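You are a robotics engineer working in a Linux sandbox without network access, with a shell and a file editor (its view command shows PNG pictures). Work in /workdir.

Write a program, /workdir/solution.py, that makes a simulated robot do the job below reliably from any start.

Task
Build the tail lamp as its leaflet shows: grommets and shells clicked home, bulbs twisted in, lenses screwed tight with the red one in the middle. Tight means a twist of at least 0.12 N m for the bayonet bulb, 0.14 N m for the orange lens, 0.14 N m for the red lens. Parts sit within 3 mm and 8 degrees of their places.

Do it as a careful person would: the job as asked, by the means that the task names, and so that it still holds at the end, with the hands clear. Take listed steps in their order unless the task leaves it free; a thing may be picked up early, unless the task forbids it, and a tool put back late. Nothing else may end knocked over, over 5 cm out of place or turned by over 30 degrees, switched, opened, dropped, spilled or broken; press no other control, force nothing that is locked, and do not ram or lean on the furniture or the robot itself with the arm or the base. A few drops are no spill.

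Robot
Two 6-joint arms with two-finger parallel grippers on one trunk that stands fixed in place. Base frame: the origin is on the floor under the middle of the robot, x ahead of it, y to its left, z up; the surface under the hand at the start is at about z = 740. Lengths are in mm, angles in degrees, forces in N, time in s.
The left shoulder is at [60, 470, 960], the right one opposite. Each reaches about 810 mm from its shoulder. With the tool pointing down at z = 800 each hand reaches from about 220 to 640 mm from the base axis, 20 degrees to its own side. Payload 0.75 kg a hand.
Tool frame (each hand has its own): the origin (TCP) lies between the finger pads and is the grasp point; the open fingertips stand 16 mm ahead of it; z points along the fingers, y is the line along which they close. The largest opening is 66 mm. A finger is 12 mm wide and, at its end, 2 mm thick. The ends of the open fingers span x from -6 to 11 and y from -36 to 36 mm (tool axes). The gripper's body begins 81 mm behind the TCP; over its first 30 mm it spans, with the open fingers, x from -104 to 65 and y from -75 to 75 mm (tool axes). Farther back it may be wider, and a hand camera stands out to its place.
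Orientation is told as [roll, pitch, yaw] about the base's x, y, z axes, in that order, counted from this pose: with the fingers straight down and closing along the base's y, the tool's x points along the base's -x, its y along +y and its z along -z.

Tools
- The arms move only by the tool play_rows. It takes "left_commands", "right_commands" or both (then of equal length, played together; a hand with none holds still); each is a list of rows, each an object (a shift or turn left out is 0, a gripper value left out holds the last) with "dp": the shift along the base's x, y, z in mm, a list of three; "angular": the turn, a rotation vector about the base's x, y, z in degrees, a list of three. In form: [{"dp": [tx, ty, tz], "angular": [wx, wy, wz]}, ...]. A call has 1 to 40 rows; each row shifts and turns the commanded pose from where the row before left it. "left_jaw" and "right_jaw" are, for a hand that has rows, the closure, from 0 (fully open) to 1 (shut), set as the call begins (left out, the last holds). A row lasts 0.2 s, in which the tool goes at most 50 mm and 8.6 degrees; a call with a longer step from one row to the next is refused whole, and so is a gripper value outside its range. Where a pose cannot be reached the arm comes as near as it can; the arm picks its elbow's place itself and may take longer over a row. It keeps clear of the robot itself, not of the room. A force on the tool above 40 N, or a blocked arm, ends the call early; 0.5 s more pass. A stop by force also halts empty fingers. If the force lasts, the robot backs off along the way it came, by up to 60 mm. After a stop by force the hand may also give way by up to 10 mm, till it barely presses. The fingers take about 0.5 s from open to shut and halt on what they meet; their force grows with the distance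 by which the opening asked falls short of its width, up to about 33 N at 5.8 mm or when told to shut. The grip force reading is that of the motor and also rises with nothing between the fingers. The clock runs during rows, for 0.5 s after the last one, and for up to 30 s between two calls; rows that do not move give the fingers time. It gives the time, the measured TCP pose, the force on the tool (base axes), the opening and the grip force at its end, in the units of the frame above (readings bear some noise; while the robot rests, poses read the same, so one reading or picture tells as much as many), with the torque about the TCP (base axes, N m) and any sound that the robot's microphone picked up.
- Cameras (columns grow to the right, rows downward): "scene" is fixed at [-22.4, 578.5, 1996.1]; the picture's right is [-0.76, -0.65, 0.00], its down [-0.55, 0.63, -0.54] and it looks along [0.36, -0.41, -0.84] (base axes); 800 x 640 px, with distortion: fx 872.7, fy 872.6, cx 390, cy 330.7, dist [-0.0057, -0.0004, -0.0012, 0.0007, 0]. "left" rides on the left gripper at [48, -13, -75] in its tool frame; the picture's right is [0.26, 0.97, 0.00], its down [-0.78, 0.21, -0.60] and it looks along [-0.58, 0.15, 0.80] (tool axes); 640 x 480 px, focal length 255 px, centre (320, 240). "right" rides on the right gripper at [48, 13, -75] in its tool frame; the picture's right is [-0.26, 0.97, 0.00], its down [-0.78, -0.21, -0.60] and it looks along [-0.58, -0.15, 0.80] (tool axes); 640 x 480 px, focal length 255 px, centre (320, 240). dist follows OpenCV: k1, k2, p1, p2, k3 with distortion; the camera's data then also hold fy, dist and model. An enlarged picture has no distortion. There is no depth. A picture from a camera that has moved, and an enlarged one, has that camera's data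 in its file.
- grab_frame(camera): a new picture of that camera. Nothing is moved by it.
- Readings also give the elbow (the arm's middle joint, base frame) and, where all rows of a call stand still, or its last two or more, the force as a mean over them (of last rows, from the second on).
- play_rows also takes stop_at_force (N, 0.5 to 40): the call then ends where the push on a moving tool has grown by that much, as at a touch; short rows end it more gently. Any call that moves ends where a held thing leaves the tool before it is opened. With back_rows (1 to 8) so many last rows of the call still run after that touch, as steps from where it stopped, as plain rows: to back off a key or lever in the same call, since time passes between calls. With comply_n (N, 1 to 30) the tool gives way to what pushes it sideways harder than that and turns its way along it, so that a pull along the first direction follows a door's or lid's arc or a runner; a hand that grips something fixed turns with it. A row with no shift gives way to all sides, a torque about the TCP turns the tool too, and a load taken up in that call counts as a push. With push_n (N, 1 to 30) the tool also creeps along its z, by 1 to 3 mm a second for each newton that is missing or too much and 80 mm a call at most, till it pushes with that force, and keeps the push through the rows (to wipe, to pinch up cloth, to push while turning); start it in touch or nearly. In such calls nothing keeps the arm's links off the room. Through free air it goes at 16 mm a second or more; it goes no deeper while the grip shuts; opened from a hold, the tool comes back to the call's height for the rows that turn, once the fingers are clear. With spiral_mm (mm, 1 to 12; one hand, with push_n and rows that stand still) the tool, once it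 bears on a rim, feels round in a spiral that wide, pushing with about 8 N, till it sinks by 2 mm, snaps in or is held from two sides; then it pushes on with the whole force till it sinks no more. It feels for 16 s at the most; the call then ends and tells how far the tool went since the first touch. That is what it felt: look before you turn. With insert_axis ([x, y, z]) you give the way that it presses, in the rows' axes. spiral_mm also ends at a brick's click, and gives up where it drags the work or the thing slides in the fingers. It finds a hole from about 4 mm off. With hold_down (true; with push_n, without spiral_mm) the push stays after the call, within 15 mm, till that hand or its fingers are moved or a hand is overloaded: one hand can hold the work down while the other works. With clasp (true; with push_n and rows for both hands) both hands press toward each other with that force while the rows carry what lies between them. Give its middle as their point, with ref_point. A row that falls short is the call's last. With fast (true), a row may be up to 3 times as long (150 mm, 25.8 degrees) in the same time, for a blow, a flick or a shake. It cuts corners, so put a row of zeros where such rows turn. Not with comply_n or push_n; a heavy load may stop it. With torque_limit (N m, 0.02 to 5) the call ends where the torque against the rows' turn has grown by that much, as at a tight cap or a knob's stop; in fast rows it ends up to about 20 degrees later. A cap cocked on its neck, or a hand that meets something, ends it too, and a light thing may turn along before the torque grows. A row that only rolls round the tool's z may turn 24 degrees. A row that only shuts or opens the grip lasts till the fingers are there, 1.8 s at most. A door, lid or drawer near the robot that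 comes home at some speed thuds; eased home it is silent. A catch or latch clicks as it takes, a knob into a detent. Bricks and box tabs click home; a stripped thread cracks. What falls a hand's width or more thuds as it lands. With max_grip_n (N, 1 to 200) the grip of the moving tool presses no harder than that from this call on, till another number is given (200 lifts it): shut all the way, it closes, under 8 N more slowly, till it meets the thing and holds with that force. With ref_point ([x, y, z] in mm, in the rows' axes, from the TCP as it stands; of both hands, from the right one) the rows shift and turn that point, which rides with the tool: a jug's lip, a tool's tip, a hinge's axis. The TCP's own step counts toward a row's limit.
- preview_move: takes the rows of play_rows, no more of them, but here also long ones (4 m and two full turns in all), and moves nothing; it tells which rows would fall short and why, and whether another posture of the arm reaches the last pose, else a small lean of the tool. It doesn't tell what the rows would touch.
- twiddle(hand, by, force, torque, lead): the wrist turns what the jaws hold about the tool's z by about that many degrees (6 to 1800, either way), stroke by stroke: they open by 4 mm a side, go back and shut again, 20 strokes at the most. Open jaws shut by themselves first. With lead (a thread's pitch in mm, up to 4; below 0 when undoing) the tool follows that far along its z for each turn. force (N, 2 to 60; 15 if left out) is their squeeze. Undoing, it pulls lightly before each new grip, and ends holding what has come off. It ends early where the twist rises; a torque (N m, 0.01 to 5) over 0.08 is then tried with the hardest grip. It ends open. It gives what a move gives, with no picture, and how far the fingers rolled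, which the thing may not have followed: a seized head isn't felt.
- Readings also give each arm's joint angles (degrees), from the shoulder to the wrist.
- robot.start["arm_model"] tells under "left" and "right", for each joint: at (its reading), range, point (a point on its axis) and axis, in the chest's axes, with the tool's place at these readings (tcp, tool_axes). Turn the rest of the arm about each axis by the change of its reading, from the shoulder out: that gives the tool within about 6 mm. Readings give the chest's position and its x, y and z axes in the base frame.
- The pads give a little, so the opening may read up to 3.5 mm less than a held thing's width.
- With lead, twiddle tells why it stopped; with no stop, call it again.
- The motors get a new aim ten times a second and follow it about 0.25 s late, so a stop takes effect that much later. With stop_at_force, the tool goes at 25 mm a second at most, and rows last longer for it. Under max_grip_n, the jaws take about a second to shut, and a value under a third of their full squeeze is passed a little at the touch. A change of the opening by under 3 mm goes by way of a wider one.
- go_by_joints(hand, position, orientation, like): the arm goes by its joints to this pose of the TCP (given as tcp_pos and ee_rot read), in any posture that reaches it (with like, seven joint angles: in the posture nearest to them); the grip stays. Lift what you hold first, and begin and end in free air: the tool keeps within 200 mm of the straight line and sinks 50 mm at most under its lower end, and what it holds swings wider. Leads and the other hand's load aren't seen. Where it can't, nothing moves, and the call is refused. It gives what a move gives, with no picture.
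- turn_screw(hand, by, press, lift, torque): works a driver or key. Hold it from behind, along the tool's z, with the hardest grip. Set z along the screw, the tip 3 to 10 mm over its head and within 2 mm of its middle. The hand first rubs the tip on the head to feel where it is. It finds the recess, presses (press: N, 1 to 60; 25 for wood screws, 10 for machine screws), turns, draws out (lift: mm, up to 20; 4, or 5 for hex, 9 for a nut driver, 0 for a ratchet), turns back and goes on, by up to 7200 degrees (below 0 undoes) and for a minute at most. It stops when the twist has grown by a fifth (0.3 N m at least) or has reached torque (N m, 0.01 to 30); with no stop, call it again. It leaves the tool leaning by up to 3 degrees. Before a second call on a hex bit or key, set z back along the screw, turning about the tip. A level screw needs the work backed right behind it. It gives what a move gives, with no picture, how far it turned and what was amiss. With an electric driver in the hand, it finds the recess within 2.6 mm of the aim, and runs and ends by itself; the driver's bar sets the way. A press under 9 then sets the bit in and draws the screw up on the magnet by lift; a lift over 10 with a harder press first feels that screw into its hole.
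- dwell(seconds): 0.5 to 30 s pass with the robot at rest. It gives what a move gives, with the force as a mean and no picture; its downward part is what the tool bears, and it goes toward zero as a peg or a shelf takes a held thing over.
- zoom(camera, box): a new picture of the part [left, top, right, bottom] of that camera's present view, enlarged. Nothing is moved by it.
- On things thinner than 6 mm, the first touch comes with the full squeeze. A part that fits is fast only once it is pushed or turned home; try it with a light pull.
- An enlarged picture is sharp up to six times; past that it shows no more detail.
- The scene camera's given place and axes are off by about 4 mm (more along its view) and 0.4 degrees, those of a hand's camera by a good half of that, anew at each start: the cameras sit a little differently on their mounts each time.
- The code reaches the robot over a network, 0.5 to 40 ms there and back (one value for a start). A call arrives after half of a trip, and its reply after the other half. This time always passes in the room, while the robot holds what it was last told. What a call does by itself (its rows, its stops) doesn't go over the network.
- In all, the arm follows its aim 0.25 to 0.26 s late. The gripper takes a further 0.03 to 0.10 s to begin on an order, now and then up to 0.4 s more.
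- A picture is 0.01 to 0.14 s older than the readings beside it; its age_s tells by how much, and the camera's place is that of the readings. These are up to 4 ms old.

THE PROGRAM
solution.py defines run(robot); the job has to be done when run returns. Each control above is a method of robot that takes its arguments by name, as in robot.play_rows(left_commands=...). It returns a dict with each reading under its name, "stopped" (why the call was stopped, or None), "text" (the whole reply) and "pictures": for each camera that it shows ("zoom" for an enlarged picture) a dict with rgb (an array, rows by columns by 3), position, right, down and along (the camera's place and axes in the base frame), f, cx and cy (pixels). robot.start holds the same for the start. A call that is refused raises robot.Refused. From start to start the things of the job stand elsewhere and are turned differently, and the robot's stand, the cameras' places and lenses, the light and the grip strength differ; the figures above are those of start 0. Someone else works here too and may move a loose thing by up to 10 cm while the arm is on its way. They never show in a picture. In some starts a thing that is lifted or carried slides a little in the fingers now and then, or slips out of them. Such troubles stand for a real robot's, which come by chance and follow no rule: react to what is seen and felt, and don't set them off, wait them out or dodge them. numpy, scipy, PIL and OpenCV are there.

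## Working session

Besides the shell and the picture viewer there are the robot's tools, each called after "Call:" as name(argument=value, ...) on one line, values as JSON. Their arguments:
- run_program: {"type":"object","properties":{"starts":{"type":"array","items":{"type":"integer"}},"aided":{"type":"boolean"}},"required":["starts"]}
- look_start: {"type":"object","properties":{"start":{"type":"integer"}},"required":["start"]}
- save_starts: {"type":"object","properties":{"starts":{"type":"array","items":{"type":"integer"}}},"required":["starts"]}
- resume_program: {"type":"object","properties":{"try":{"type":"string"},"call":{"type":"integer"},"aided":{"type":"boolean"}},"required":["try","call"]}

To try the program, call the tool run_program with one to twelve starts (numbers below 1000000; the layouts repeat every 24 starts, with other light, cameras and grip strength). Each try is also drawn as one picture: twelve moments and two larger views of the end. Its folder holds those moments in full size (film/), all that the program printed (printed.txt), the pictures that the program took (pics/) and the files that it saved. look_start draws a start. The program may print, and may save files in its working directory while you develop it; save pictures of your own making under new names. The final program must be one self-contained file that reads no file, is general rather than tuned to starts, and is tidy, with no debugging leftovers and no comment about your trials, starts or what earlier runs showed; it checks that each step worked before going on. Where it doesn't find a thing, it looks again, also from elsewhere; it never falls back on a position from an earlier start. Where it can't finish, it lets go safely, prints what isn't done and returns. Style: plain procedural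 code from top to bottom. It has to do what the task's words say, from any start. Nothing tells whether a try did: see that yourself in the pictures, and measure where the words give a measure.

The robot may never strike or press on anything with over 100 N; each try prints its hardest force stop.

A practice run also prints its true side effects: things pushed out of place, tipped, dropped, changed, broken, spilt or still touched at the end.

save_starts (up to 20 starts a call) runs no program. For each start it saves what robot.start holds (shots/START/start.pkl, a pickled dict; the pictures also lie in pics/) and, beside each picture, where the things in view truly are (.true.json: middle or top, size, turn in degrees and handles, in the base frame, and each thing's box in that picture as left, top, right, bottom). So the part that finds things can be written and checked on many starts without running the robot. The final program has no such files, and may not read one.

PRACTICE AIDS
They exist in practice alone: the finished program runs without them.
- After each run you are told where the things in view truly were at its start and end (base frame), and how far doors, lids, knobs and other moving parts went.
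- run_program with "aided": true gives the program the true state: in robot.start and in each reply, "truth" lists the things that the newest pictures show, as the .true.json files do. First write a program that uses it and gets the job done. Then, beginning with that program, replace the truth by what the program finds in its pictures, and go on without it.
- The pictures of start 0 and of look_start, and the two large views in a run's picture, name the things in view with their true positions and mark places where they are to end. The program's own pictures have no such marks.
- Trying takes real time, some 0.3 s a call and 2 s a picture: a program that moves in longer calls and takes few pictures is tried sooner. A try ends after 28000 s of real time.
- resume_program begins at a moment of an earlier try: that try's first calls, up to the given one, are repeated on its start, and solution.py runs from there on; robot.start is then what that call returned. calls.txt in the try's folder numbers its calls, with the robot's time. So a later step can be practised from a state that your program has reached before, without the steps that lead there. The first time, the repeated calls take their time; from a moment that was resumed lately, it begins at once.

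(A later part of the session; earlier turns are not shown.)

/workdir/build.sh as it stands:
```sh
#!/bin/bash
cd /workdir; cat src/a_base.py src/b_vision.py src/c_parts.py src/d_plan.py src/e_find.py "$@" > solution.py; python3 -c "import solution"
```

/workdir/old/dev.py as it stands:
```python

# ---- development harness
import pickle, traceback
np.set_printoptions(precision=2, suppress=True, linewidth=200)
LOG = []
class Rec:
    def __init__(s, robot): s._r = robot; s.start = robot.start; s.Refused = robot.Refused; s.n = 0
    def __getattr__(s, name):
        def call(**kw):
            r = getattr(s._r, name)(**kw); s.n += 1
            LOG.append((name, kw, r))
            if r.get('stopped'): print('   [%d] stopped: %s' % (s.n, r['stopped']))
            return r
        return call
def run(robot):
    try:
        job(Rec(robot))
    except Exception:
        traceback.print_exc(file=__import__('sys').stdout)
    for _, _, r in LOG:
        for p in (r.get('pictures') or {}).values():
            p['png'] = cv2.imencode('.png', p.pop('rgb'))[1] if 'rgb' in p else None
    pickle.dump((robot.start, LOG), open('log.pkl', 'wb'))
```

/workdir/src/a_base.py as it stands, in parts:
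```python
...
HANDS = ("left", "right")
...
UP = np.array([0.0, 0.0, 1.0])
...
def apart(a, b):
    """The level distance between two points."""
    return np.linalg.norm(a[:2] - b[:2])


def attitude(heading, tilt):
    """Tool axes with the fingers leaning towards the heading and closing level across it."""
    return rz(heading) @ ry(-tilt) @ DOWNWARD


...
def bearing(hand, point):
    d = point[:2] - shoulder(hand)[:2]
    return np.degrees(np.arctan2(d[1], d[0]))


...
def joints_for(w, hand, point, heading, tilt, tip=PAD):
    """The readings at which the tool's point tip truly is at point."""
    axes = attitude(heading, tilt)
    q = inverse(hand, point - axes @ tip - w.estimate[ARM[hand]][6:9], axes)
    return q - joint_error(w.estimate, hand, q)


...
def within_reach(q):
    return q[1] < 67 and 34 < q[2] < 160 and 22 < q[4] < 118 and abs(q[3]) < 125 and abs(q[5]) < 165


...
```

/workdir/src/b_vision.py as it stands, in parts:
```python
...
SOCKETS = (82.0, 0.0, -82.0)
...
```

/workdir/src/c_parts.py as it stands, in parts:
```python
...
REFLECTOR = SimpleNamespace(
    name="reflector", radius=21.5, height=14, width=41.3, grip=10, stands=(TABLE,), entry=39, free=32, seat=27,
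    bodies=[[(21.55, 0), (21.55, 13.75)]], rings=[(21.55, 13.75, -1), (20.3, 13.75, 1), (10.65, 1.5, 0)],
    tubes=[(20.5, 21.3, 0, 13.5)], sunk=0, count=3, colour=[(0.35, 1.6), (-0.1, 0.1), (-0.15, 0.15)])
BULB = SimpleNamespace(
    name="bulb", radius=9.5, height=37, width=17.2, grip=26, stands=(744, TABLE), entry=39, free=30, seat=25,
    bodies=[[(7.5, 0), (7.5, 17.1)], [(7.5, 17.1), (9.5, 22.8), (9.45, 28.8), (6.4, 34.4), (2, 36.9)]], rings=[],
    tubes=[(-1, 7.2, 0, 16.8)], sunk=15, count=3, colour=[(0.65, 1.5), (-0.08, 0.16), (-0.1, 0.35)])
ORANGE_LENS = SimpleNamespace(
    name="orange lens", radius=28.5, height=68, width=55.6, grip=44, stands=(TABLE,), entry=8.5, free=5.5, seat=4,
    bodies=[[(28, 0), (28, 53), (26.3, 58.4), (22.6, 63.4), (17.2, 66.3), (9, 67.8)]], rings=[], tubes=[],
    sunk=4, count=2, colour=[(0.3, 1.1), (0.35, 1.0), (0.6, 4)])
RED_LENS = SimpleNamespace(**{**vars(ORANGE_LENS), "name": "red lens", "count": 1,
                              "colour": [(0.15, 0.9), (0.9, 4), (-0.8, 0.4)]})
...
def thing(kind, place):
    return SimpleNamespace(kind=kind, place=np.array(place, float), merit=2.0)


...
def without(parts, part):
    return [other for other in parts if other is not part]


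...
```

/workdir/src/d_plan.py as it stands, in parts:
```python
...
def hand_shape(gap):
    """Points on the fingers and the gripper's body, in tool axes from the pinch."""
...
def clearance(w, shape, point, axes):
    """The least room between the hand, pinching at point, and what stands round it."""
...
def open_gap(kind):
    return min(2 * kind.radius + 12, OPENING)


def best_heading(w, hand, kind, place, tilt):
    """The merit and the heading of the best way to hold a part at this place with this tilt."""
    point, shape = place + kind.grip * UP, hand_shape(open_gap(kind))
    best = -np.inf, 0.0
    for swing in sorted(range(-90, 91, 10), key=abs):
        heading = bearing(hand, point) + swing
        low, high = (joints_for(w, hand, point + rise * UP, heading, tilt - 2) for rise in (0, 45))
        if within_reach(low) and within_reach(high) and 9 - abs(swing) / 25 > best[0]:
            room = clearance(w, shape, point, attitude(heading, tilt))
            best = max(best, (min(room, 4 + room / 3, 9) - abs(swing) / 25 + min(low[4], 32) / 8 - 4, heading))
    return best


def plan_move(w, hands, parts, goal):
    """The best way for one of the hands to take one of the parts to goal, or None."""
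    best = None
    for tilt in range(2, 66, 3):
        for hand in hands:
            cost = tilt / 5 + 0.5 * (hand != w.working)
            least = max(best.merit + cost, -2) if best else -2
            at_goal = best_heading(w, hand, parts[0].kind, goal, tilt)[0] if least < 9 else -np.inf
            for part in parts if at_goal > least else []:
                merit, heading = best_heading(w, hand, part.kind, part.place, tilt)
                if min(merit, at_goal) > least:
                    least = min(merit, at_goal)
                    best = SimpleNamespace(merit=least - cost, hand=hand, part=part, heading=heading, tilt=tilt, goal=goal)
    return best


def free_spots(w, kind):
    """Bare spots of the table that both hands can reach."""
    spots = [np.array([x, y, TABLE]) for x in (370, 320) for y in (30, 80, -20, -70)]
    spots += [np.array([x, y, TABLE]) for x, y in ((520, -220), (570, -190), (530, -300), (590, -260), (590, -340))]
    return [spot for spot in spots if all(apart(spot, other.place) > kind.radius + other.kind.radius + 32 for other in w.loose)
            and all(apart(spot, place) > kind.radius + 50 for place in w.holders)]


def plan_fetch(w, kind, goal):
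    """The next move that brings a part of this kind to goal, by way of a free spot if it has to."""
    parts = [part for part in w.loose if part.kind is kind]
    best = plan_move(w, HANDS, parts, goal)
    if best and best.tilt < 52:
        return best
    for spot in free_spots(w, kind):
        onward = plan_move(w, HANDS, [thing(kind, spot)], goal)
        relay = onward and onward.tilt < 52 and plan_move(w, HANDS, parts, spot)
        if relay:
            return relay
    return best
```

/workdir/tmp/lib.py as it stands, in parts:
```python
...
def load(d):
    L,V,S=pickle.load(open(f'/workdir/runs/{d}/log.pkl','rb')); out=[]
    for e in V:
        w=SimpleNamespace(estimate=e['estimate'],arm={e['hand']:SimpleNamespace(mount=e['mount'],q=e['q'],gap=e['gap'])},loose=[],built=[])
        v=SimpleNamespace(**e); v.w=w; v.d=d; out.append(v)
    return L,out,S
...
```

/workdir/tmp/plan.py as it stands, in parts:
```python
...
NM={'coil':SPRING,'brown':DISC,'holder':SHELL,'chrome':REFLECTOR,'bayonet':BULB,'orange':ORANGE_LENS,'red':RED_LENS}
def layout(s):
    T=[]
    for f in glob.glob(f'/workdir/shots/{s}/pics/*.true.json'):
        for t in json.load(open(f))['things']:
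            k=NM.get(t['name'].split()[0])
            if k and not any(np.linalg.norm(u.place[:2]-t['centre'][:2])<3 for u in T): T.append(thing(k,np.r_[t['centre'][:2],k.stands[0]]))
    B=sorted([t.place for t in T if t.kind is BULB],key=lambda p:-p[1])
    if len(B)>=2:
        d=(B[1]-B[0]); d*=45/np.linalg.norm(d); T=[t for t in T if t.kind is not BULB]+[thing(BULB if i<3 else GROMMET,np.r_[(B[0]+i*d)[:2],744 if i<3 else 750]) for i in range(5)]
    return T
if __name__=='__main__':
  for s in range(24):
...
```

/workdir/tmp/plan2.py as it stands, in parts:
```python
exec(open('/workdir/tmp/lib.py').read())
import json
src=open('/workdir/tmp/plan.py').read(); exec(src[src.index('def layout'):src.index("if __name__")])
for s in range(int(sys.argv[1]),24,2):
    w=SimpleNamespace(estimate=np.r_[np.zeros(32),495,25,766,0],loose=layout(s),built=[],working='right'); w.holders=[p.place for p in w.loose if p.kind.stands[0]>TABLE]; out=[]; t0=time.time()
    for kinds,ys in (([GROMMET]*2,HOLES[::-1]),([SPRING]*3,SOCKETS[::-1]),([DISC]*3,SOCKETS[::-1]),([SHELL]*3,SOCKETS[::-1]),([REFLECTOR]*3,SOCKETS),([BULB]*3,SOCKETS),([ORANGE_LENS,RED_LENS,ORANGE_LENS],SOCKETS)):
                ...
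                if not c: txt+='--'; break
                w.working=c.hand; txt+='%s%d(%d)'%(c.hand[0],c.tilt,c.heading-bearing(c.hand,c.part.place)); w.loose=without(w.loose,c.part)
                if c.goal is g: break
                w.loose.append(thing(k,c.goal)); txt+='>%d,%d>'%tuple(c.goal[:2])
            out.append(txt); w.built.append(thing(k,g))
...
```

```bash
cd /workdir && cat > tmp/plan3.py <<'EOF'
exec(open('/workdir/tmp/lib.py').read())
import json
src=open('/workdir/tmp/plan.py').read(); exec(src[src.index('def layout'):src.index("if __name__")])
for s,kind,at,keep in ((18,ORANGE_LENS,(757,-206),[]),(15,RED_LENS,(715,-120),[]),(16,REFLECTOR,(614,-66),[RED_LENS,ORANGE_LENS,BULB]),(1,ORANGE_LENS,(732,-186),[RED_LENS])):
    w=SimpleNamespace(estimate=np.r_[np.zeros(32),495,25,766,0],loose=[p for p in layout(s) if p.kind in keep],built=[thing(BULB,[495,25+y,791]) for y in SOCKETS],working='right',holders=[])
    p=np.r_[at,740.]
    for hand in HANDS:
        print(s,hand,[(t,round(best_heading(w,hand,kind,p,t)[0],1)) for t in range(2,80,3) if best_heading(w,hand,kind,p,t)[0]>-99])
    for spot in free_spots(w,kind): print('   ',spot,[t for t in range(2,80,3) if best_heading(w,'right',kind,spot,t)[0]>-2][-1:], [t for t in range(2,80,3) if best_heading(w,'left',kind,spot,t)[0]>-2][-1:])
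    print([joints_for(w,'right',p+kind.grip*UP,bearing('right',p),t) for t in (40,50,60,70)])
EOF
python3 tmp/plan3.py | sed 's/np.float64//g' | cut -c1-330
```

```text
18 left []
18 right []
    [370.  30. 740.] [71] [71]
    [370.  80. 740.] [71] [71]
    [370. -20. 740.] [71] [71]
    [370. -70. 740.] [71] [71]
    [320.  30. 740.] [71] [71]
    [320.  80. 740.] [71] [71]
    [320. -20. 740.] [71] [71]
    [320. -70. 740.] [71] [71]
    [ 520. -220.  740.] [71] []
    [ 570. -190.  740.] [71] []
    [ 530. -300.  740.] [71] []
    [ 590. -260.  740.] [71] []
    [ 590. -340.  740.] [71] []
[array([20.74, 79.84, 11.23,  0.  , 48.93, -0.  ]), array([20.74, 68.07, 40.16, -0.  , 21.76,  0.  ]), array([20.74, 65.32, 52.09, -0.  ,  2.59, -0.  ]), array([  20.74,   66.13,   57.72, -180.  ,   13.85,  180.  ])]
15 left []
15 right []
    [370.  30. 740.] [71] [71]
    [370.  80. 740.] [71] [71]
    [370. -20. 740.] [71] [71]
    [370. -70. 740.] [71] [71]
    [320.  30. 740.] [71] [71]
    [320.  80. 740.] [71] [71]
    [320. -20. 740.] [71] [71]
    [320. -70. 740.] [71] [71]
    [ 520. -220.  740.] [71] []
    [ 570. -190.  740.] [71] []
    [ 530. -300.  740.] [71] []
    [ 590. -260.  740.] [71] []
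    [ 590. -340.  740.] [71] []
[array([28.12, 79.85, 11.23,  0.  , 48.92,  0.  ]), array([28.12, 67.12, 42.12, -0.  , 20.76,  0.  ]), array([28.12, 64.65, 53.51, -0.  ,  1.84,  0.  ]), array([  28.12,   65.57,   58.96, -180.  ,   14.53,  180.  ])]
16 left []
16 right [(32, (-8.2)), (35, (-5.8)), (38, (-6.4)), (41, (-4.1)), (44, (-5.4)), (47, -6.2), (50, -6.2), (53, -6.2), (56, (-6.2)), (59, -6.2), (62, -6.2), (65, -6.2), (68, -6.2), (71, -6.2)]
    [370.  30. 740.] [50] [53]
    [370.  80. 740.] [50] [53]
    [370. -20. 740.] [53] [50]
    [370. -70. 740.] [53] [50]
    [320.  30. 740.] [53] [53]
    [320.  80. 740.] [50] [53]
    [320. -20. 740.] [53] [53]
    [320. -70. 740.] [53] [50]
    [ 520. -220.  740.] [53] []
    [ 530. -300.  740.] [53] []
    [ 590. -340.  740.] [53] []
[array([36.1 , 59.89, 58.88,  0.  , 21.22,  0.  ]), array([36.1 , 57.91, 68.96,  0.  ,  3.13, -0.  ]), array([  36.1 ,   58.5 ,   75.11, -180.  ,   13.61, -180.  ]), array([  36.1 ,   61.15,   77.94,  180.  ,   29.1 , -180.  ])]
1 left []
1 right [(47, (-6.1)), (50, (-12.6)), (53, (-8.8)), (56, (-13.7)), (59, (-15.6)), (62, (-15.6)), (65, (-18.6)), (68, (-20.1)), (71, (-19.9)), (74, (-20.0))]
    [370.  30. 740.] [71] [71]
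    [370.  80. 740.] [71] [71]
    [370. -20. 740.] [71] [71]
    [370. -70. 740.] [71] [71]
    [320.  30. 740.] [71] [71]
    [320.  80. 740.] [71] [71]
    [320. -20. 740.] [71] [71]
    [320. -70. 740.] [71] [71]
    [ 520. -220.  740.] [71] []
    [ 530. -300.  740.] [71] []
    [ 590. -340.  740.] [71] []
[array([22.91, 69.81, 31.55,  0.  , 38.64,  0.  ]), array([22.91, 63.14, 50.34, -0.  , 16.52,  0.  ]), array([ 22.91,  61.67,  59.88, 180.  ,   1.54, 180.  ]), array([  22.91,   63.  ,   64.66, -180.  ,   17.66,  180.  ])]
```

```bash
cd /workdir && python3 - <<'EOF'
import pickle,glob,numpy as np
s=pickle.load(open('shots/0/start.pkl','rb'))
for j in s['arm_model']['right']['joints'] if 'joints' in s['arm_model']['right'] else s['arm_model']['right']: print(j)
EOF
cat tmp/jl.py | head -30; cat > tmp/far.py <<'EOF'
exec(open('/workdir/tmp/lib.py').read())
w=SimpleNamespace(estimate=np.r_[np.zeros(32),495,25,766,0])
for p in ([757,-206,784],[757,-206,790],[715,-120,784],[732,-186,784]):
    p=np.array(p,float); print(p)
    for sw in (0,10,20,30):
        print('  ',sw,[joints_for(w,'right',p,bearing('right',p)+sw,t)[1:5].round().astype(int).tolist() for t in (42,45,48,51,54,60,66)])
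EOF
python3 tmp/far.py
```

```text
at
range
point
axis
slides
tcp
tool_axes
import sys,pickle; sys.path.insert(0,'.')
exec(open('src/a_base.py').read())
np.set_printoptions(precision=2,suppress=True,linewidth=200,sign=' ',floatmode='fixed')
def trace(run):
    st,L=pickle.load(open(f'runs/{run}/log.pkl','rb')); aim={h:(np.array(st[h+'_tcp_pos']),DOWNWARD) for h in HANDS}; out=[]
    q={h:inverse(h,*read_pose(st,h)) for h in HANDS}; t=0
    for i,(n,kw,r) in enumerate(L):
        if n!='play_rows': continue
        for h in HANDS:
            if h+'_commands' in kw:
                A=[inverse(h,*aim[h])]
                for row in kw[h+'_commands']:
                    aim[h]=(aim[h][0]+row['dp'],turned(row['angular'])@aim[h][1]); A.append(inverse(h,*aim[h]))
                q1=inverse(h,*read_pose(r,h)); out.append(dict(i=i+1,h=h,A=np.array(A),q0=q[h],q1=q1,t0=t,t1=r['time'],r=r))
                if r['stopped']: aim[h]=read_pose(r,h)
            q[h]=inverse(h,*read_pose(r,h))
        t=r['time']
    return out
if __name__=='__main__':
    T=trace('011_start9')
    for c in T[12:32]: print(c['i'],c['h'][0],len(c['A'])-1,'%.1f'%(c['t1']-c['t0']),'daim',(c['A'][-1]-c['A'][0])[:5],'dq',(c['q1']-c['q0'])[:5],'e',(c['q1']-c['A'][-1])[:5])
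[ 757. -206.  784.]
   0 [[80, 11, 0, 46], [72, 29, 0, 34], [69, 36, 0, 26], [68, 42, 0, 20], [66, 46, 0, 14], [65, 52, 0, 3], [65, 56, -180, 8]]
   10 [[80, 11, 11, 48], [74, 25, 15, 37], [71, 34, 19, 30], [69, 39, 25, 24], [67, 44, 35, 19], [66, 50, 70, 12], [66, 54, 115, 14]]
   20 [[80, 11, 21, 51], [81, 11, 23, 48], [76, 23, 29, 40], [73, 31, 37, 34], [71, 36, 46, 29], [69, 44, 68, 24], [69, 48, 91, 24]]
   30 [[80, 11, 29, 56], [81, 11, 32, 54], [82, 11, 35, 51], [83, 11, 39, 49], [83, 11, 43, 47], [77, 29, 61, 38], [76, 35, 77, 37]]
[ 757. -206.  790.]
   0 [[80, 11, 0, 47], [72, 29, 0, 34], [69, 37, 0, 27], [67, 42, 0, 20], [66, 46, 0, 14], [65, 52, 0, 3], [65, 56, -180, 7]]
   10 [[80, 11, 11, 48], [73, 25, 14, 38], [70, 34, 19, 30], [68, 40, 25, 24], [67, 44, 34, 19], [65, 50, 68, 12], [66, 55, 114, 13]]
   20 [[80, 11, 21, 52], [80, 11, 23, 49], [75, 23, 29, 40], [72, 31, 37, 34], [70, 37, 45, 30], [69, 44, 67, 25], [68, 48, 91, 24]]
   30 [[80, 11, 28, 57], [80, 11, 32, 54], [81, 11, 35, 52], [82, 11, 39, 50], [83, 11, 43, 47], [76, 29, 60, 39], [75, 35, 76, 37]]
[ 715. -120.  784.]
   0 [[76, 20, 0, 42], [71, 32, 0, 32], [68, 39, 0, 25], [67, 44, 0, 19], [66, 48, 0, 13], [65, 54, 0, 2], [65, 57, 180, 8]]
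   10 [[80, 11, 11, 48], [72, 29, 15, 36], [69, 36, 20, 28], [68, 41, 26, 23], [67, 46, 36, 18], [66, 52, 73, 12], [66, 55, 118, 14]]
   20 [[80, 11, 21, 51], [81, 11, 23, 48], [74, 27, 31, 38], [71, 34, 38, 33], [70, 39, 47, 29], [69, 45, 69, 24], [69, 49, 93, 24]]
   30 [[80, 11, 29, 56], [81, 11, 32, 54], [82, 11, 35, 51], [83, 11, 39, 49], [79, 20, 46, 44], [75, 32, 62, 38], [74, 37, 78, 36]]
[ 732. -186.  784.]
   0 [[68, 37, 0, 34], [65, 43, 0, 27], [64, 48, 0, 20], [63, 52, 0, 15], [62, 55, 0, 9], [62, 60, 180, 2], [62, 63, 180, 11]]
   10 [[69, 35, 14, 36], [66, 41, 18, 30], [65, 46, 24, 24], [64, 50, 32, 19], [63, 53, 45, 15], [62, 58, 90, 11], [63, 62, 128, 16]]
   20 [[73, 26, 23, 44], [70, 34, 29, 38], [68, 40, 36, 33], [66, 44, 44, 29], [66, 48, 54, 26], [65, 53, 78, 23], [65, 56, 101, 25]]
   30 [[80, 11, 29, 56], [81, 11, 32, 54], [75, 25, 39, 46], [72, 32, 46, 41], [71, 37, 54, 39], [70, 43, 69, 36], [70, 46, 85, 36]]
```

```bash
cd /workdir && python3 - <<'EOF'
import pickle,glob,numpy as np
s=pickle.load(open('shots/0/start.pkl','rb'))
m=s['arm_model']['right']; print(m['range'], m['at'], m['slides'])
print([round(x,1) for x in s['right_joint angles']])
EOF
grep -h "orange lens\|red lens" -r runs/023_start*/notes.txt | grep -v "^\[6" | cut -c1-120 | sort -k5 -n | tail -8; python3 - <<'EOF'
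import json,glob,numpy as np
P=[]
for s in range(24):
    T=set()
    for f in glob.glob(f'/workdir/shots/{s}/pics/*.true.json'):
        for t in json.load(open(f))['things']:
            if 'lens' in t['name']: T.add((t['name'][:3],round(t['centre'][0]),round(t['centre'][1])))
    print(s,[(n,x,y,round(np.hypot(x-60,y+470))) for n,x,y in sorted(T)],end='; ')
EOF
```

```text
[[-175.0, 175.0], [-104.0, 70.0], [0.0, 0.0], [2.0, 178.0], [-175.0, 175.0], [-105.0, 126.0], [-175.0, 175.0]] [60.75, 17.18, 0.0, 69.07, 0.02, 94.68, 60.53] [False, False, False, False, False, False, False]
[60.7, 17.2, 0.0, 69.1, 0.0, 94.7, 60.5]
[30 60s] [('spring', [337.0, 323.0]), ('rivet disc', [394.0, 333.0]), ('reflector', [563.0, -149.0]), ('spring', [347.0,
[30 60s] [('spring', [404.0, 345.0]), ('rivet disc', [455.0, 373.0]), ('reflector', [533.0, -167.0]), ('spring', [433.0,
[30 60s] [('spring', [403.0, 346.0]), ('rivet disc', [455.0, 370.0]), ('reflector', [603.0, -144.0]), ('spring', [428.0,
[30 60s] [('spring', [383.0, 350.0]), ('rivet disc', [437.0, 369.0]), ('reflector', [573.0, -140.0]), ('spring', [402.0,
[30 60s] [('spring', [488.0, 352.0]), ('rivet disc', [545.0, 342.0]), ('reflector', [614.0, -66.0]), ('spring', [478.0, 
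[30 61s] [('spring', [451.0, 369.0]), ('rivet disc', [504.0, 345.0]), ('reflector', [536.0, -145.0]), ('spring', [426.0,
[30 60s] [('spring', [335.0, 382.0]), ('rivet disc', [389.0, 403.0]), ('reflector', [497.0, -209.0]), ('spring', [357.0,
[30 61s] [('spring', [436.0, 408.0]), ('rivet disc', [493.0, 406.0]), ('reflector', [547.0, -206.0]), ('spring', [434.0,
0 [('ora', 642, -261, 618), ('red', 649, -136, 677)]; 1 [('ora', 732, -186, 730), ('red', 618, -197, 621)]; 2 [('ora', 697, -257, 672), ('red', 669, -156, 685)]; 3 [('ora', 621, -256, 600), ('red', 628, -151, 651)]; 4 [('ora', 719, -231, 701), ('red', 651, -103, 696)]; 5 [('ora', 682, -261, 656), ('red', 683, -145, 703)]; 6 [('ora', 719, -223, 704), ('red', 616, -167, 633)]; 7 [('ora', 653, -246, 634), ('red', 633, -129, 667)]; 8 [('ora', 656, -251, 635), ('red', 645, -82, 702)]; 9 [('ora', 699, -255, 674), ('red', 619, -44, 703)]; 10 [('ora', 654, -237, 638), ('red', 608, -154, 633)]; 11 [('ora', 669, -247, 649), ('red', 615, -134, 649)]; 12 [('ora', 713, -211, 702), ('red', 610, -218, 605)]; 13 [('ora', 614, -250, 596), ('red', 625, -110, 670)]; 14 [('ora', 698, -246, 676), ('red', 645, -94, 695)]; 15 [('ora', 636, -258, 614), ('red', 715, -120, 743)]; 16 [('ora', 629, -263, 605), ('red', 622, -146, 649)]; 17 [('ora', 705, -239, 685), ('red', 630, -131, 663)]; 18 [('ora', 757, -206, 745), ('red', 656, -179, 663)]; 19 [('ora', 727, -152, 739), ('red', 615, -215, 611)]; 20 [('ora', 708, -251, 684), ('red', 633, -162, 651)]; 21 [('ora', 615, -248, 598), ('red', 613, -67, 684)]; 22 [('ora', 675, -258, 651), ('red', 611, -168, 628)]; 23 [('ora', 731, -185, 729), ('red', 624, -168, 640)]; 
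```

```bash
cd /workdir && python3 - <<'EOF'
s=open('src/d_plan.py').read()
a=s.index('def best_heading'); b=s.index('def free_spots')
s=s[:a]+'''def best_heading(w, hand, kind, place, tilt):
    """The merit and the heading of the best way to hold a part at this place with this tilt."""
    point, shape = place + kind.grip * UP, hand_shape(open_gap(kind))
    best = -np.inf, 0.0
    for swing in sorted(range(-90, 91, 10), key=abs):
        heading = bearing(hand, point) + swing
        poses = [joints_for(w, hand, point + rise * UP, heading, tilt + more) for rise, more in ((0, 0), (0, -1), (45, -2))]
        ease = min(poses[0][4], 32) / 4 - 8 - max(poses[1][1] - 66, 0) - abs(swing) / 25
        if all(within_reach(q) for q in poses) and 9 + ease > best[0]:
            room = clearance(w, shape, point, attitude(heading, tilt))
            if room > 1.5:
                best = max(best, (min(2 * room - 8, 4 + room / 3, 9) + ease, heading))
    return best


def plan_move(w, hands, parts, goal):
    """The best way for one of the hands to take one of the parts to goal, or None."""
    best = None
    for tilt in range(2, 66, 3):
        for hand in hands:
            cost = tilt / 5 + 0.5 * (hand != w.working)
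            least = best.merit + cost if best else -np.inf
            at_goal = best_heading(w, hand, parts[0].kind, goal, tilt)[0] if least < 9 else -np.inf
            for part in parts if at_goal > least else []:
                merit, heading = best_heading(w, hand, part.kind, part.place, tilt)
                if min(merit, at_goal) > least:
                    least = min(merit, at_goal)
                    best = SimpleNamespace(merit=least - cost, hand=hand, part=part, heading=heading, tilt=tilt, goal=goal)
    return best


'''+s[b:]
s=s.replace("best.tilt < 52","best.tilt < 58").replace("onward.tilt < 52","onward.tilt < 48")
open('src/d_plan.py','w').write(s)
s=open('src/a_base.py').read()
s=s.replace("return q[1] < 67 and 34 < q[2] < 160 and 22 < q[4] < 118","return q[1] < 68.5 and 33 < q[2] < 160 and 14 < q[4] < 118")
open('src/a_base.py','w').write(s)
EOF
sed -i "s/txt+='%s%d(%d)'%(c.hand\[0\],c.tilt,c.heading-bearing(c.hand,c.part.place))/txt+='%s%d'%(c.hand[0],c.tilt)+('!%d'%(c.merit+c.tilt\/5) if c.merit+c.tilt\/5<3 else '')/" tmp/plan2.py
export OMP_NUM_THREADS=1 OPENBLAS_NUM_THREADS=1; python3 tmp/plan2.py 0 > tmp/p0.txt & python3 tmp/plan2.py 1 > tmp/p1.txt; wait; cat tmp/p0.txt tmp/p1.txt | sort -n | cut -d'|' -f5-
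```

```text
 r41 r23 r8 | l23 l32 r8 | r44 r29 ? | 2s
 r41 r23 r8 | r44 r26 r8 | -- r23 r44 | 7s
 r41 r23 r8 | r44 r26 r8 | r44 r32 ? | 3s
 r41 r23 r8 | l20 r26 r8 | r44 r23 ? | 2s
 r41 r23 r8 | r44 r26 r8 | r44 r35 ? | 3s
 r41 r23 r8 | l14 l26 r8 | r44 r35 ? | 2s
 r41 r23 r8 | r44 r26 r8 | r44 r23 ? | 3s
 r41 r23 r8 | l32 r26 r8 | r44 r26 ? | 2s
 r41 r23 r8 | l32 r26 r8 | r44 r35 ? | 3s
 r41 r23 r8 | r44 r26 r8 | r44 r38 ? | 3s
 r41 r23 r8 | l23 r26 r8 | r44 r23 ? | 2s
 r41 r23 r8 | r44 r26 r8 | r44 r23 ? | 3s
 r41 r23 r17 | l20 l32 r8 | r35>370,30>l2 r23 ? | 3s
 r41 r23 r8 | l17 l23 r8 | r44 r26 ? | 2s
 r41 r23 r8 | r44 r26 r8 | r44 r35 ? | 2s
 r41 r23 ? | l23 r26 r8 | r44 r50 ? | 3s
 r41 r23 -- | r44 r26 r8 | r44 r23 ? | 7s
 r41 r23 r8 | r44 r26 r8 | r44 r23 ? | 2s
 r41 r23 r8 | r44 r26 r8 | -- r23 r53 | 8s
 r41 r23 r8 | l23 l32 r8 | -- r23 r47 | 6s
 r41 r23 r8 | l23 r26 r8 | r44 r23 ? | 3s
 r41 r23 r17 | l17 l29 r8 | r44 r32 ? | 3s
 r41 r23 r8 | l8 l20 r8 | r44 r23 ? | 2s
 r41 r23 r8 | r44 r26 r8 | -- r23 r44 | 8s
```

```bash
cd /workdir && python3 - <<'EOF'
s=open('src/d_plan.py').read()
a=s.index('def plan_fetch')
s=s[:a]+'''def plan_fetch(w, kind, goal):
    """The next move that brings a part of this kind to goal: straight there, by way of a free spot,
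    or by first setting aside what stands in the way."""
    parts = [part for part in w.loose if part.kind is kind]
    best = plan_move(w, HANDS, parts, goal)
    if best:
        return best
    for spot in free_spots(w, kind):
        relay = plan_move(w, HANDS, [thing(kind, spot)], goal) and plan_move(w, HANDS, parts, spot)
        if relay:
            return relay
    for other in w.loose:
        cleared = SimpleNamespace(**{**vars(w), "loose": without(w.loose, other)})
        if other.kind is not kind and min(apart(other.place, part.place) for part in parts) < 160 \\
                and any(plan_move(cleared, HANDS, parts, place) for place in [goal] + free_spots(w, kind)[:1]):
            for spot in free_spots(w, other.kind):
                aside = apart(spot, other.place) > 100 and plan_move(w, HANDS, [other], spot)
                if aside:
                    return aside
    return None
'''
open('src/d_plan.py','w').write(s)
s=open('tmp/plan2.py').read()
s=s.replace("w.holders=","w.loose+=[thing(ORANGE_LENS,[640,-350,740])]*(sum(p.kind is ORANGE_LENS for p in w.loose)<2); w.holders=").replace("w.loose.append(thing(k,c.goal)); txt+='>%d,%d>'%tuple(c.goal[:2])","w.loose.append(thing(c.part.kind,c.goal)); txt+='>%s %d,%d>'%(c.part.kind.name,*c.goal[:2])")
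open('tmp/plan2.py','w').write(s)
EOF
export OMP_NUM_THREADS=1 OPENBLAS_NUM_THREADS=1; python3 tmp/plan2.py 0 > tmp/p0.txt & python3 tmp/plan2.py 1 > tmp/p1.txt; wait; cat tmp/p0.txt tmp/p1.txt | sort -n | cut -d'|' -f5- | cat -n
```

```text
     1	 r41 r23 r8 | l23 l32 r8 | r44 r29 r8 | 3s
     2	 r41 r23 r8 | r44 r26 r8 | r44 r23 r44 | 3s
     3	 r41 r23 r8 | r44 r26 r8 | r44 r32 r26 | 3s
     4	 r41 r23 r8 | l20 r26 r8 | r44 r23 r8 | 3s
     5	 r41 r23 r8 | r44 r26 r8 | r44 r35 r8 | 3s
     6	 r41 r23 r8 | l14 l26 r8 | r44 r35 r8 | 3s
     7	 r41 r23 r8 | r44 r26 r8 | r44 r23 r35 | 3s
     8	 r41 r23 r8 | l32 r26 r8 | r44 r26 r8 | 3s
     9	 r41 r23 r8 | l32 r26 r8 | r44 r35 r8 | 3s
    10	 r41 r23 r8 | r44 r26 r8 | r44 r38 r8 | 3s
    11	 r41 r23 r8 | l23 r26 r8 | r44 r23 r17 | 3s
    12	 r41 r23 r8 | r44 r26 r8 | r44 r23 r20 | 3s
    13	 r41 r23 r17 | l20 l32 r8 | r44 r23 r35 | 3s
    14	 r41 r23 r8 | l17 l23 r8 | r44 r26 r8 | 2s
    15	 r41 r23 r8 | r44 r26 r8 | r44 r35 r8 | 3s
    16	 r41 r23 ? | l23 r26 r8 | r44 r50 r8 | 3s
    17	 r41 r23 r20>red lens 370,30>r32 | r44 r26 r8 | r44 l14 r8 | 8s
    18	 r41 r23 r8 | r44 r26 r8 | r44 r23 r32 | 3s
    19	 r41 r23 r14 | r44 r26 r8 | r44 r23 r53 | 3s
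    20	 r41 r23 r8 | l23 l32 r8 | r44 r23 r47 | 3s
    21	 r41 r26 r8 | l23 r26 r8 | r44 r23 r29 | 3s
    22	 r41 r23 r17 | l17 l29 r8 | r44 r32 r8 | 3s
    23	 r41 r23 r8 | l8 l20 r8 | r44 r23 r20 | 2s
    24	 r41 r23 r8 | r44 r26 r8 | r44 r23 r44 | 3s
```

```bash
cd /workdir && ./build.sh src/f_job.py src/dev.py && python3 -m pyflakes solution.py 2>/dev/null | head
```

```text
(no output)
```

Call:
run_program(starts=[1,2,5], aided=true)

```text
start 1: the program ran to its end; ended at 844 s after 678 calls; force stops 0; side effects: none; picture: runs/024_start1/film.png
truly, at the start (base frame, mm): coil spring middle [338.0, 288.0, 755.0], turned -57.0 degrees; brown rivet disc middle [386.0, 320.0, 759.0], turned -57.0 degrees; chrome reflector middle [546.0, -145.0, 747.0], turned -91.0 degrees; coil spring middle [370.0, 238.0, 755.0], turned 13.0 degrees; brown rivet disc middle [419.0, 269.0, 759.0], turned -32.0 degrees; chrome reflector middle [520.0, -267.0, 747.0], turned -75.0 degrees; coil spring middle [403.0, 188.0, 755.0], turned 83.0 degrees; brown rivet disc middle [452.0, 219.0, 759.0], turned -7.0 degrees; chrome reflector middle [503.0, -381.0, 747.0], turned -59.0 degrees; holder shell middle [435.0, 351.0, 767.0], turned -57.0 degrees; bayonet bulb middle [420.0, -227.0, 762.0], turned -88.0 degrees; orange lens middle [732.0, -186.0, 774.0], turned -85.0 degrees; holder shell middle [468.0, 301.0, 767.0], turned -57.0 degrees; bayonet bulb middle [422.0, -272.0, 762.0], turned -88.0 degrees; red lens middle [618.0, -197.0, 774.0], turned -97.0 degrees; holder shell middle [500.0, 251.0, 767.0], turned -57.0 degrees
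truly, at the end (base frame, mm): chrome reflector middle [495.0, 25.0, 800.0], turned -89.0 degrees; chrome reflector middle [495.0, 107.0, 800.0], turned -55.0 degrees; bayonet bulb middle [495.0, 25.0, 809.0], turned 151.0 degrees; orange lens middle [732.0, -186.0, 774.0], turned -85.0 degrees; holder shell middle [495.0, 107.0, 786.0], turned -75.0 degrees; holder shell middle [495.0, 25.0, 785.0], turned -76.0 degrees; bayonet bulb middle [495.0, 107.0, 810.0], turned -97.0 degrees; orange lens middle [624.0, -317.0, 774.0], turned -83.0 degrees; mounting grommet middle [495.0, 161.0, 768.0], turned -77.0 degrees; bulb rest middle [422.0, -315.0, 748.0], turned -88.0 degrees; parts board middle [419.0, 270.0, 750.0], turned -57.0 degrees; leaflet middle [816.0, 134.0, 873.0], turned -94.0 degrees
<run_path>.Trouble: a shell has come loose

start 2: the program ran to its end; ended at 309 s after 232 calls; force stops 0; side effects: none; picture: runs/024_start2/film.png
truly, at the start (base frame, mm): coil spring middle [383.0, 350.0, 755.0], turned -71.0 degrees; brown rivet disc middle [437.0, 369.0, 759.0], turned -71.0 degrees; chrome reflector middle [573.0, -140.0, 747.0], turned -94.0 degrees; coil spring middle [402.0, 293.0, 755.0], turned -1.0 degrees; brown rivet disc middle [457.0, 312.0, 759.0], turned -46.0 degrees; chrome reflector middle [535.0, -244.0, 747.0], turned -113.0 degrees; coil spring middle [422.0, 236.0, 755.0], turned 69.0 degrees; brown rivet disc middle [477.0, 255.0, 759.0], turned -21.0 degrees; chrome reflector middle [576.0, -381.0, 747.0], turned -68.0 degrees; holder shell middle [492.0, 388.0, 767.0], turned -71.0 degrees; bayonet bulb middle [404.0, -193.0, 762.0], turned -81.0 degrees; orange lens middle [697.0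, -257.0, 774.0], turned -111.0 degrees; holder shell middle [512.0, 331.0, 767.0], turned -71.0 degrees; bayonet bulb middle [411.0, -237.0, 762.0], turned -81.0 degrees; red lens middle [669.0, -156.0, 774.0], turned -103.0 degrees; holder shell middle [532.0, 275.0, 767.0], turned -71.0 degrees
truly, at the end (base frame, mm): coil spring middle [449.0, 277.0, 755.0], turned -76.0 degrees; brown rivet disc middle [437.0, 369.0, 759.0], turned -71.0 degrees; chrome reflector middle [573.0, -140.0, 747.0], turned -94.0 degrees; coil spring middle [495.0, 25.0, 777.0], turned 2.0 degrees; brown rivet disc middle [457.0, 310.0, 761.0], turned -43.0 degrees; chrome reflector middle [535.0, -244.0, 747.0], turned -113.0 degrees; coil spring middle [495.0, -57.0, 777.0], turned 16.0 degrees; brown rivet disc middle [477.0, 255.0, 759.0], turned -21.0 degrees; chrome reflector middle [576.0, -381.0, 747.0], turned -68.0 degrees; holder shell middle [492.0, 388.0, 767.0], turned -71.0 degrees; bayonet bulb middle [404.0, -193.0, 762.0], turned -81.0 degrees; orange lens middle [697.0, -257.0, 774.0], turned -111.0 degrees; holder shell middle [512.0, 331.0, 767.0], turned -71.0 degrees; bayonet bulb middle [411.0, -238.0, 762.0], turned -81.0 degrees; red lens middle [669.0, -156.0, 774.0], turned -103.0 degrees; holder shell middle [532.0, 275.0, 767.0], turned -71.0 degrees
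<run_path>.Trouble: stopped in row 9 (left hand): the held thing left the tool; the commanded pose is now the measured one

start 5: the program ran to its end; ended at 830 s after 710 calls; force stops 0; side effects: none; picture: runs/024_start5/film.png
truly, at the start (base frame, mm): coil spring middle [403.0, 346.0, 755.0], turned -65.0 degrees; brown rivet disc middle [455.0, 370.0, 759.0], turned -65.0 degrees; chrome reflector middle [603.0, -144.0, 747.0], turned -93.0 degrees; coil spring middle [428.0, 292.0, 755.0], turned 5.0 degrees; brown rivet disc middle [480.0, 316.0, 759.0], turned -40.0 degrees; chrome reflector middle [581.0, -277.0, 747.0], turned -109.0 degrees; coil spring middle [453.0, 237.0, 755.0], turned 75.0 degrees; brown rivet disc middle [505.0, 261.0, 759.0], turned -15.0 degrees; chrome reflector middle [493.0, -313.0, 747.0], turned -55.0 degrees; holder shell middle [508.0, 394.0, 767.0], turned -65.0 degrees; bayonet bulb middle [393.0, -62.0, 762.0], turned -73.0 degrees; orange lens middle [682.0, -261.0, 774.0], turned -82.0 degrees; holder shell middle [533.0, 340.0, 767.0], turned -65.0 degrees; bayonet bulb middle [407.0, -105.0, 762.0], turned -73.0 degrees; red lens middle [683.0, -145.0, 774.0], turned -108.0 degrees; holder shell middle [558.0, 285.0, 767.0], turned -65.0 degrees
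truly, at the end (base frame, mm): chrome reflector middle [495.0, 25.0, 800.0], turned -81.0 degrees; brown rivet disc middle [495.0, -57.0, 787.0], turned -117.0 degrees; chrome reflector middle [496.0, 106.0, 801.0], turned -36.0 degrees; brown rivet disc middle [495.0, 25.0, 787.0], turned -45.0 degrees; chrome reflector middle [495.0, -57.0, 800.0], turned -31.0 degrees; holder shell middle [495.0, 107.0, 787.0], turned -97.0 degrees; bayonet bulb middle [495.0, 107.0, 810.0], turned -57.0 degrees; orange lens middle [682.0, -261.0, 774.0], turned -82.0 degrees; holder shell middle [495.0, 25.0, 786.0], turned -75.0 degrees; bayonet bulb middle [409.0, -105.0, 762.0], turned -72.0 degrees; red lens middle [683.0, -145.0, 774.0], turned -108.0 degrees; holder shell middle [495.0, -57.0, 786.0], turned -56.0 degrees; bayonet bulb middle [423.0, -148.0, 762.0], turned -72.0 degrees; orange lens middle [657.0, -358.0, 774.0], turned -96.0 degrees; mounting grommet middle [495.0, 161.0, 768.0], turned -77.0 degrees; mounting grommet middle [495.0, -111.0, 768.0], turned -103.0 degrees
<run_path>.Trouble: a shell has come loose
```

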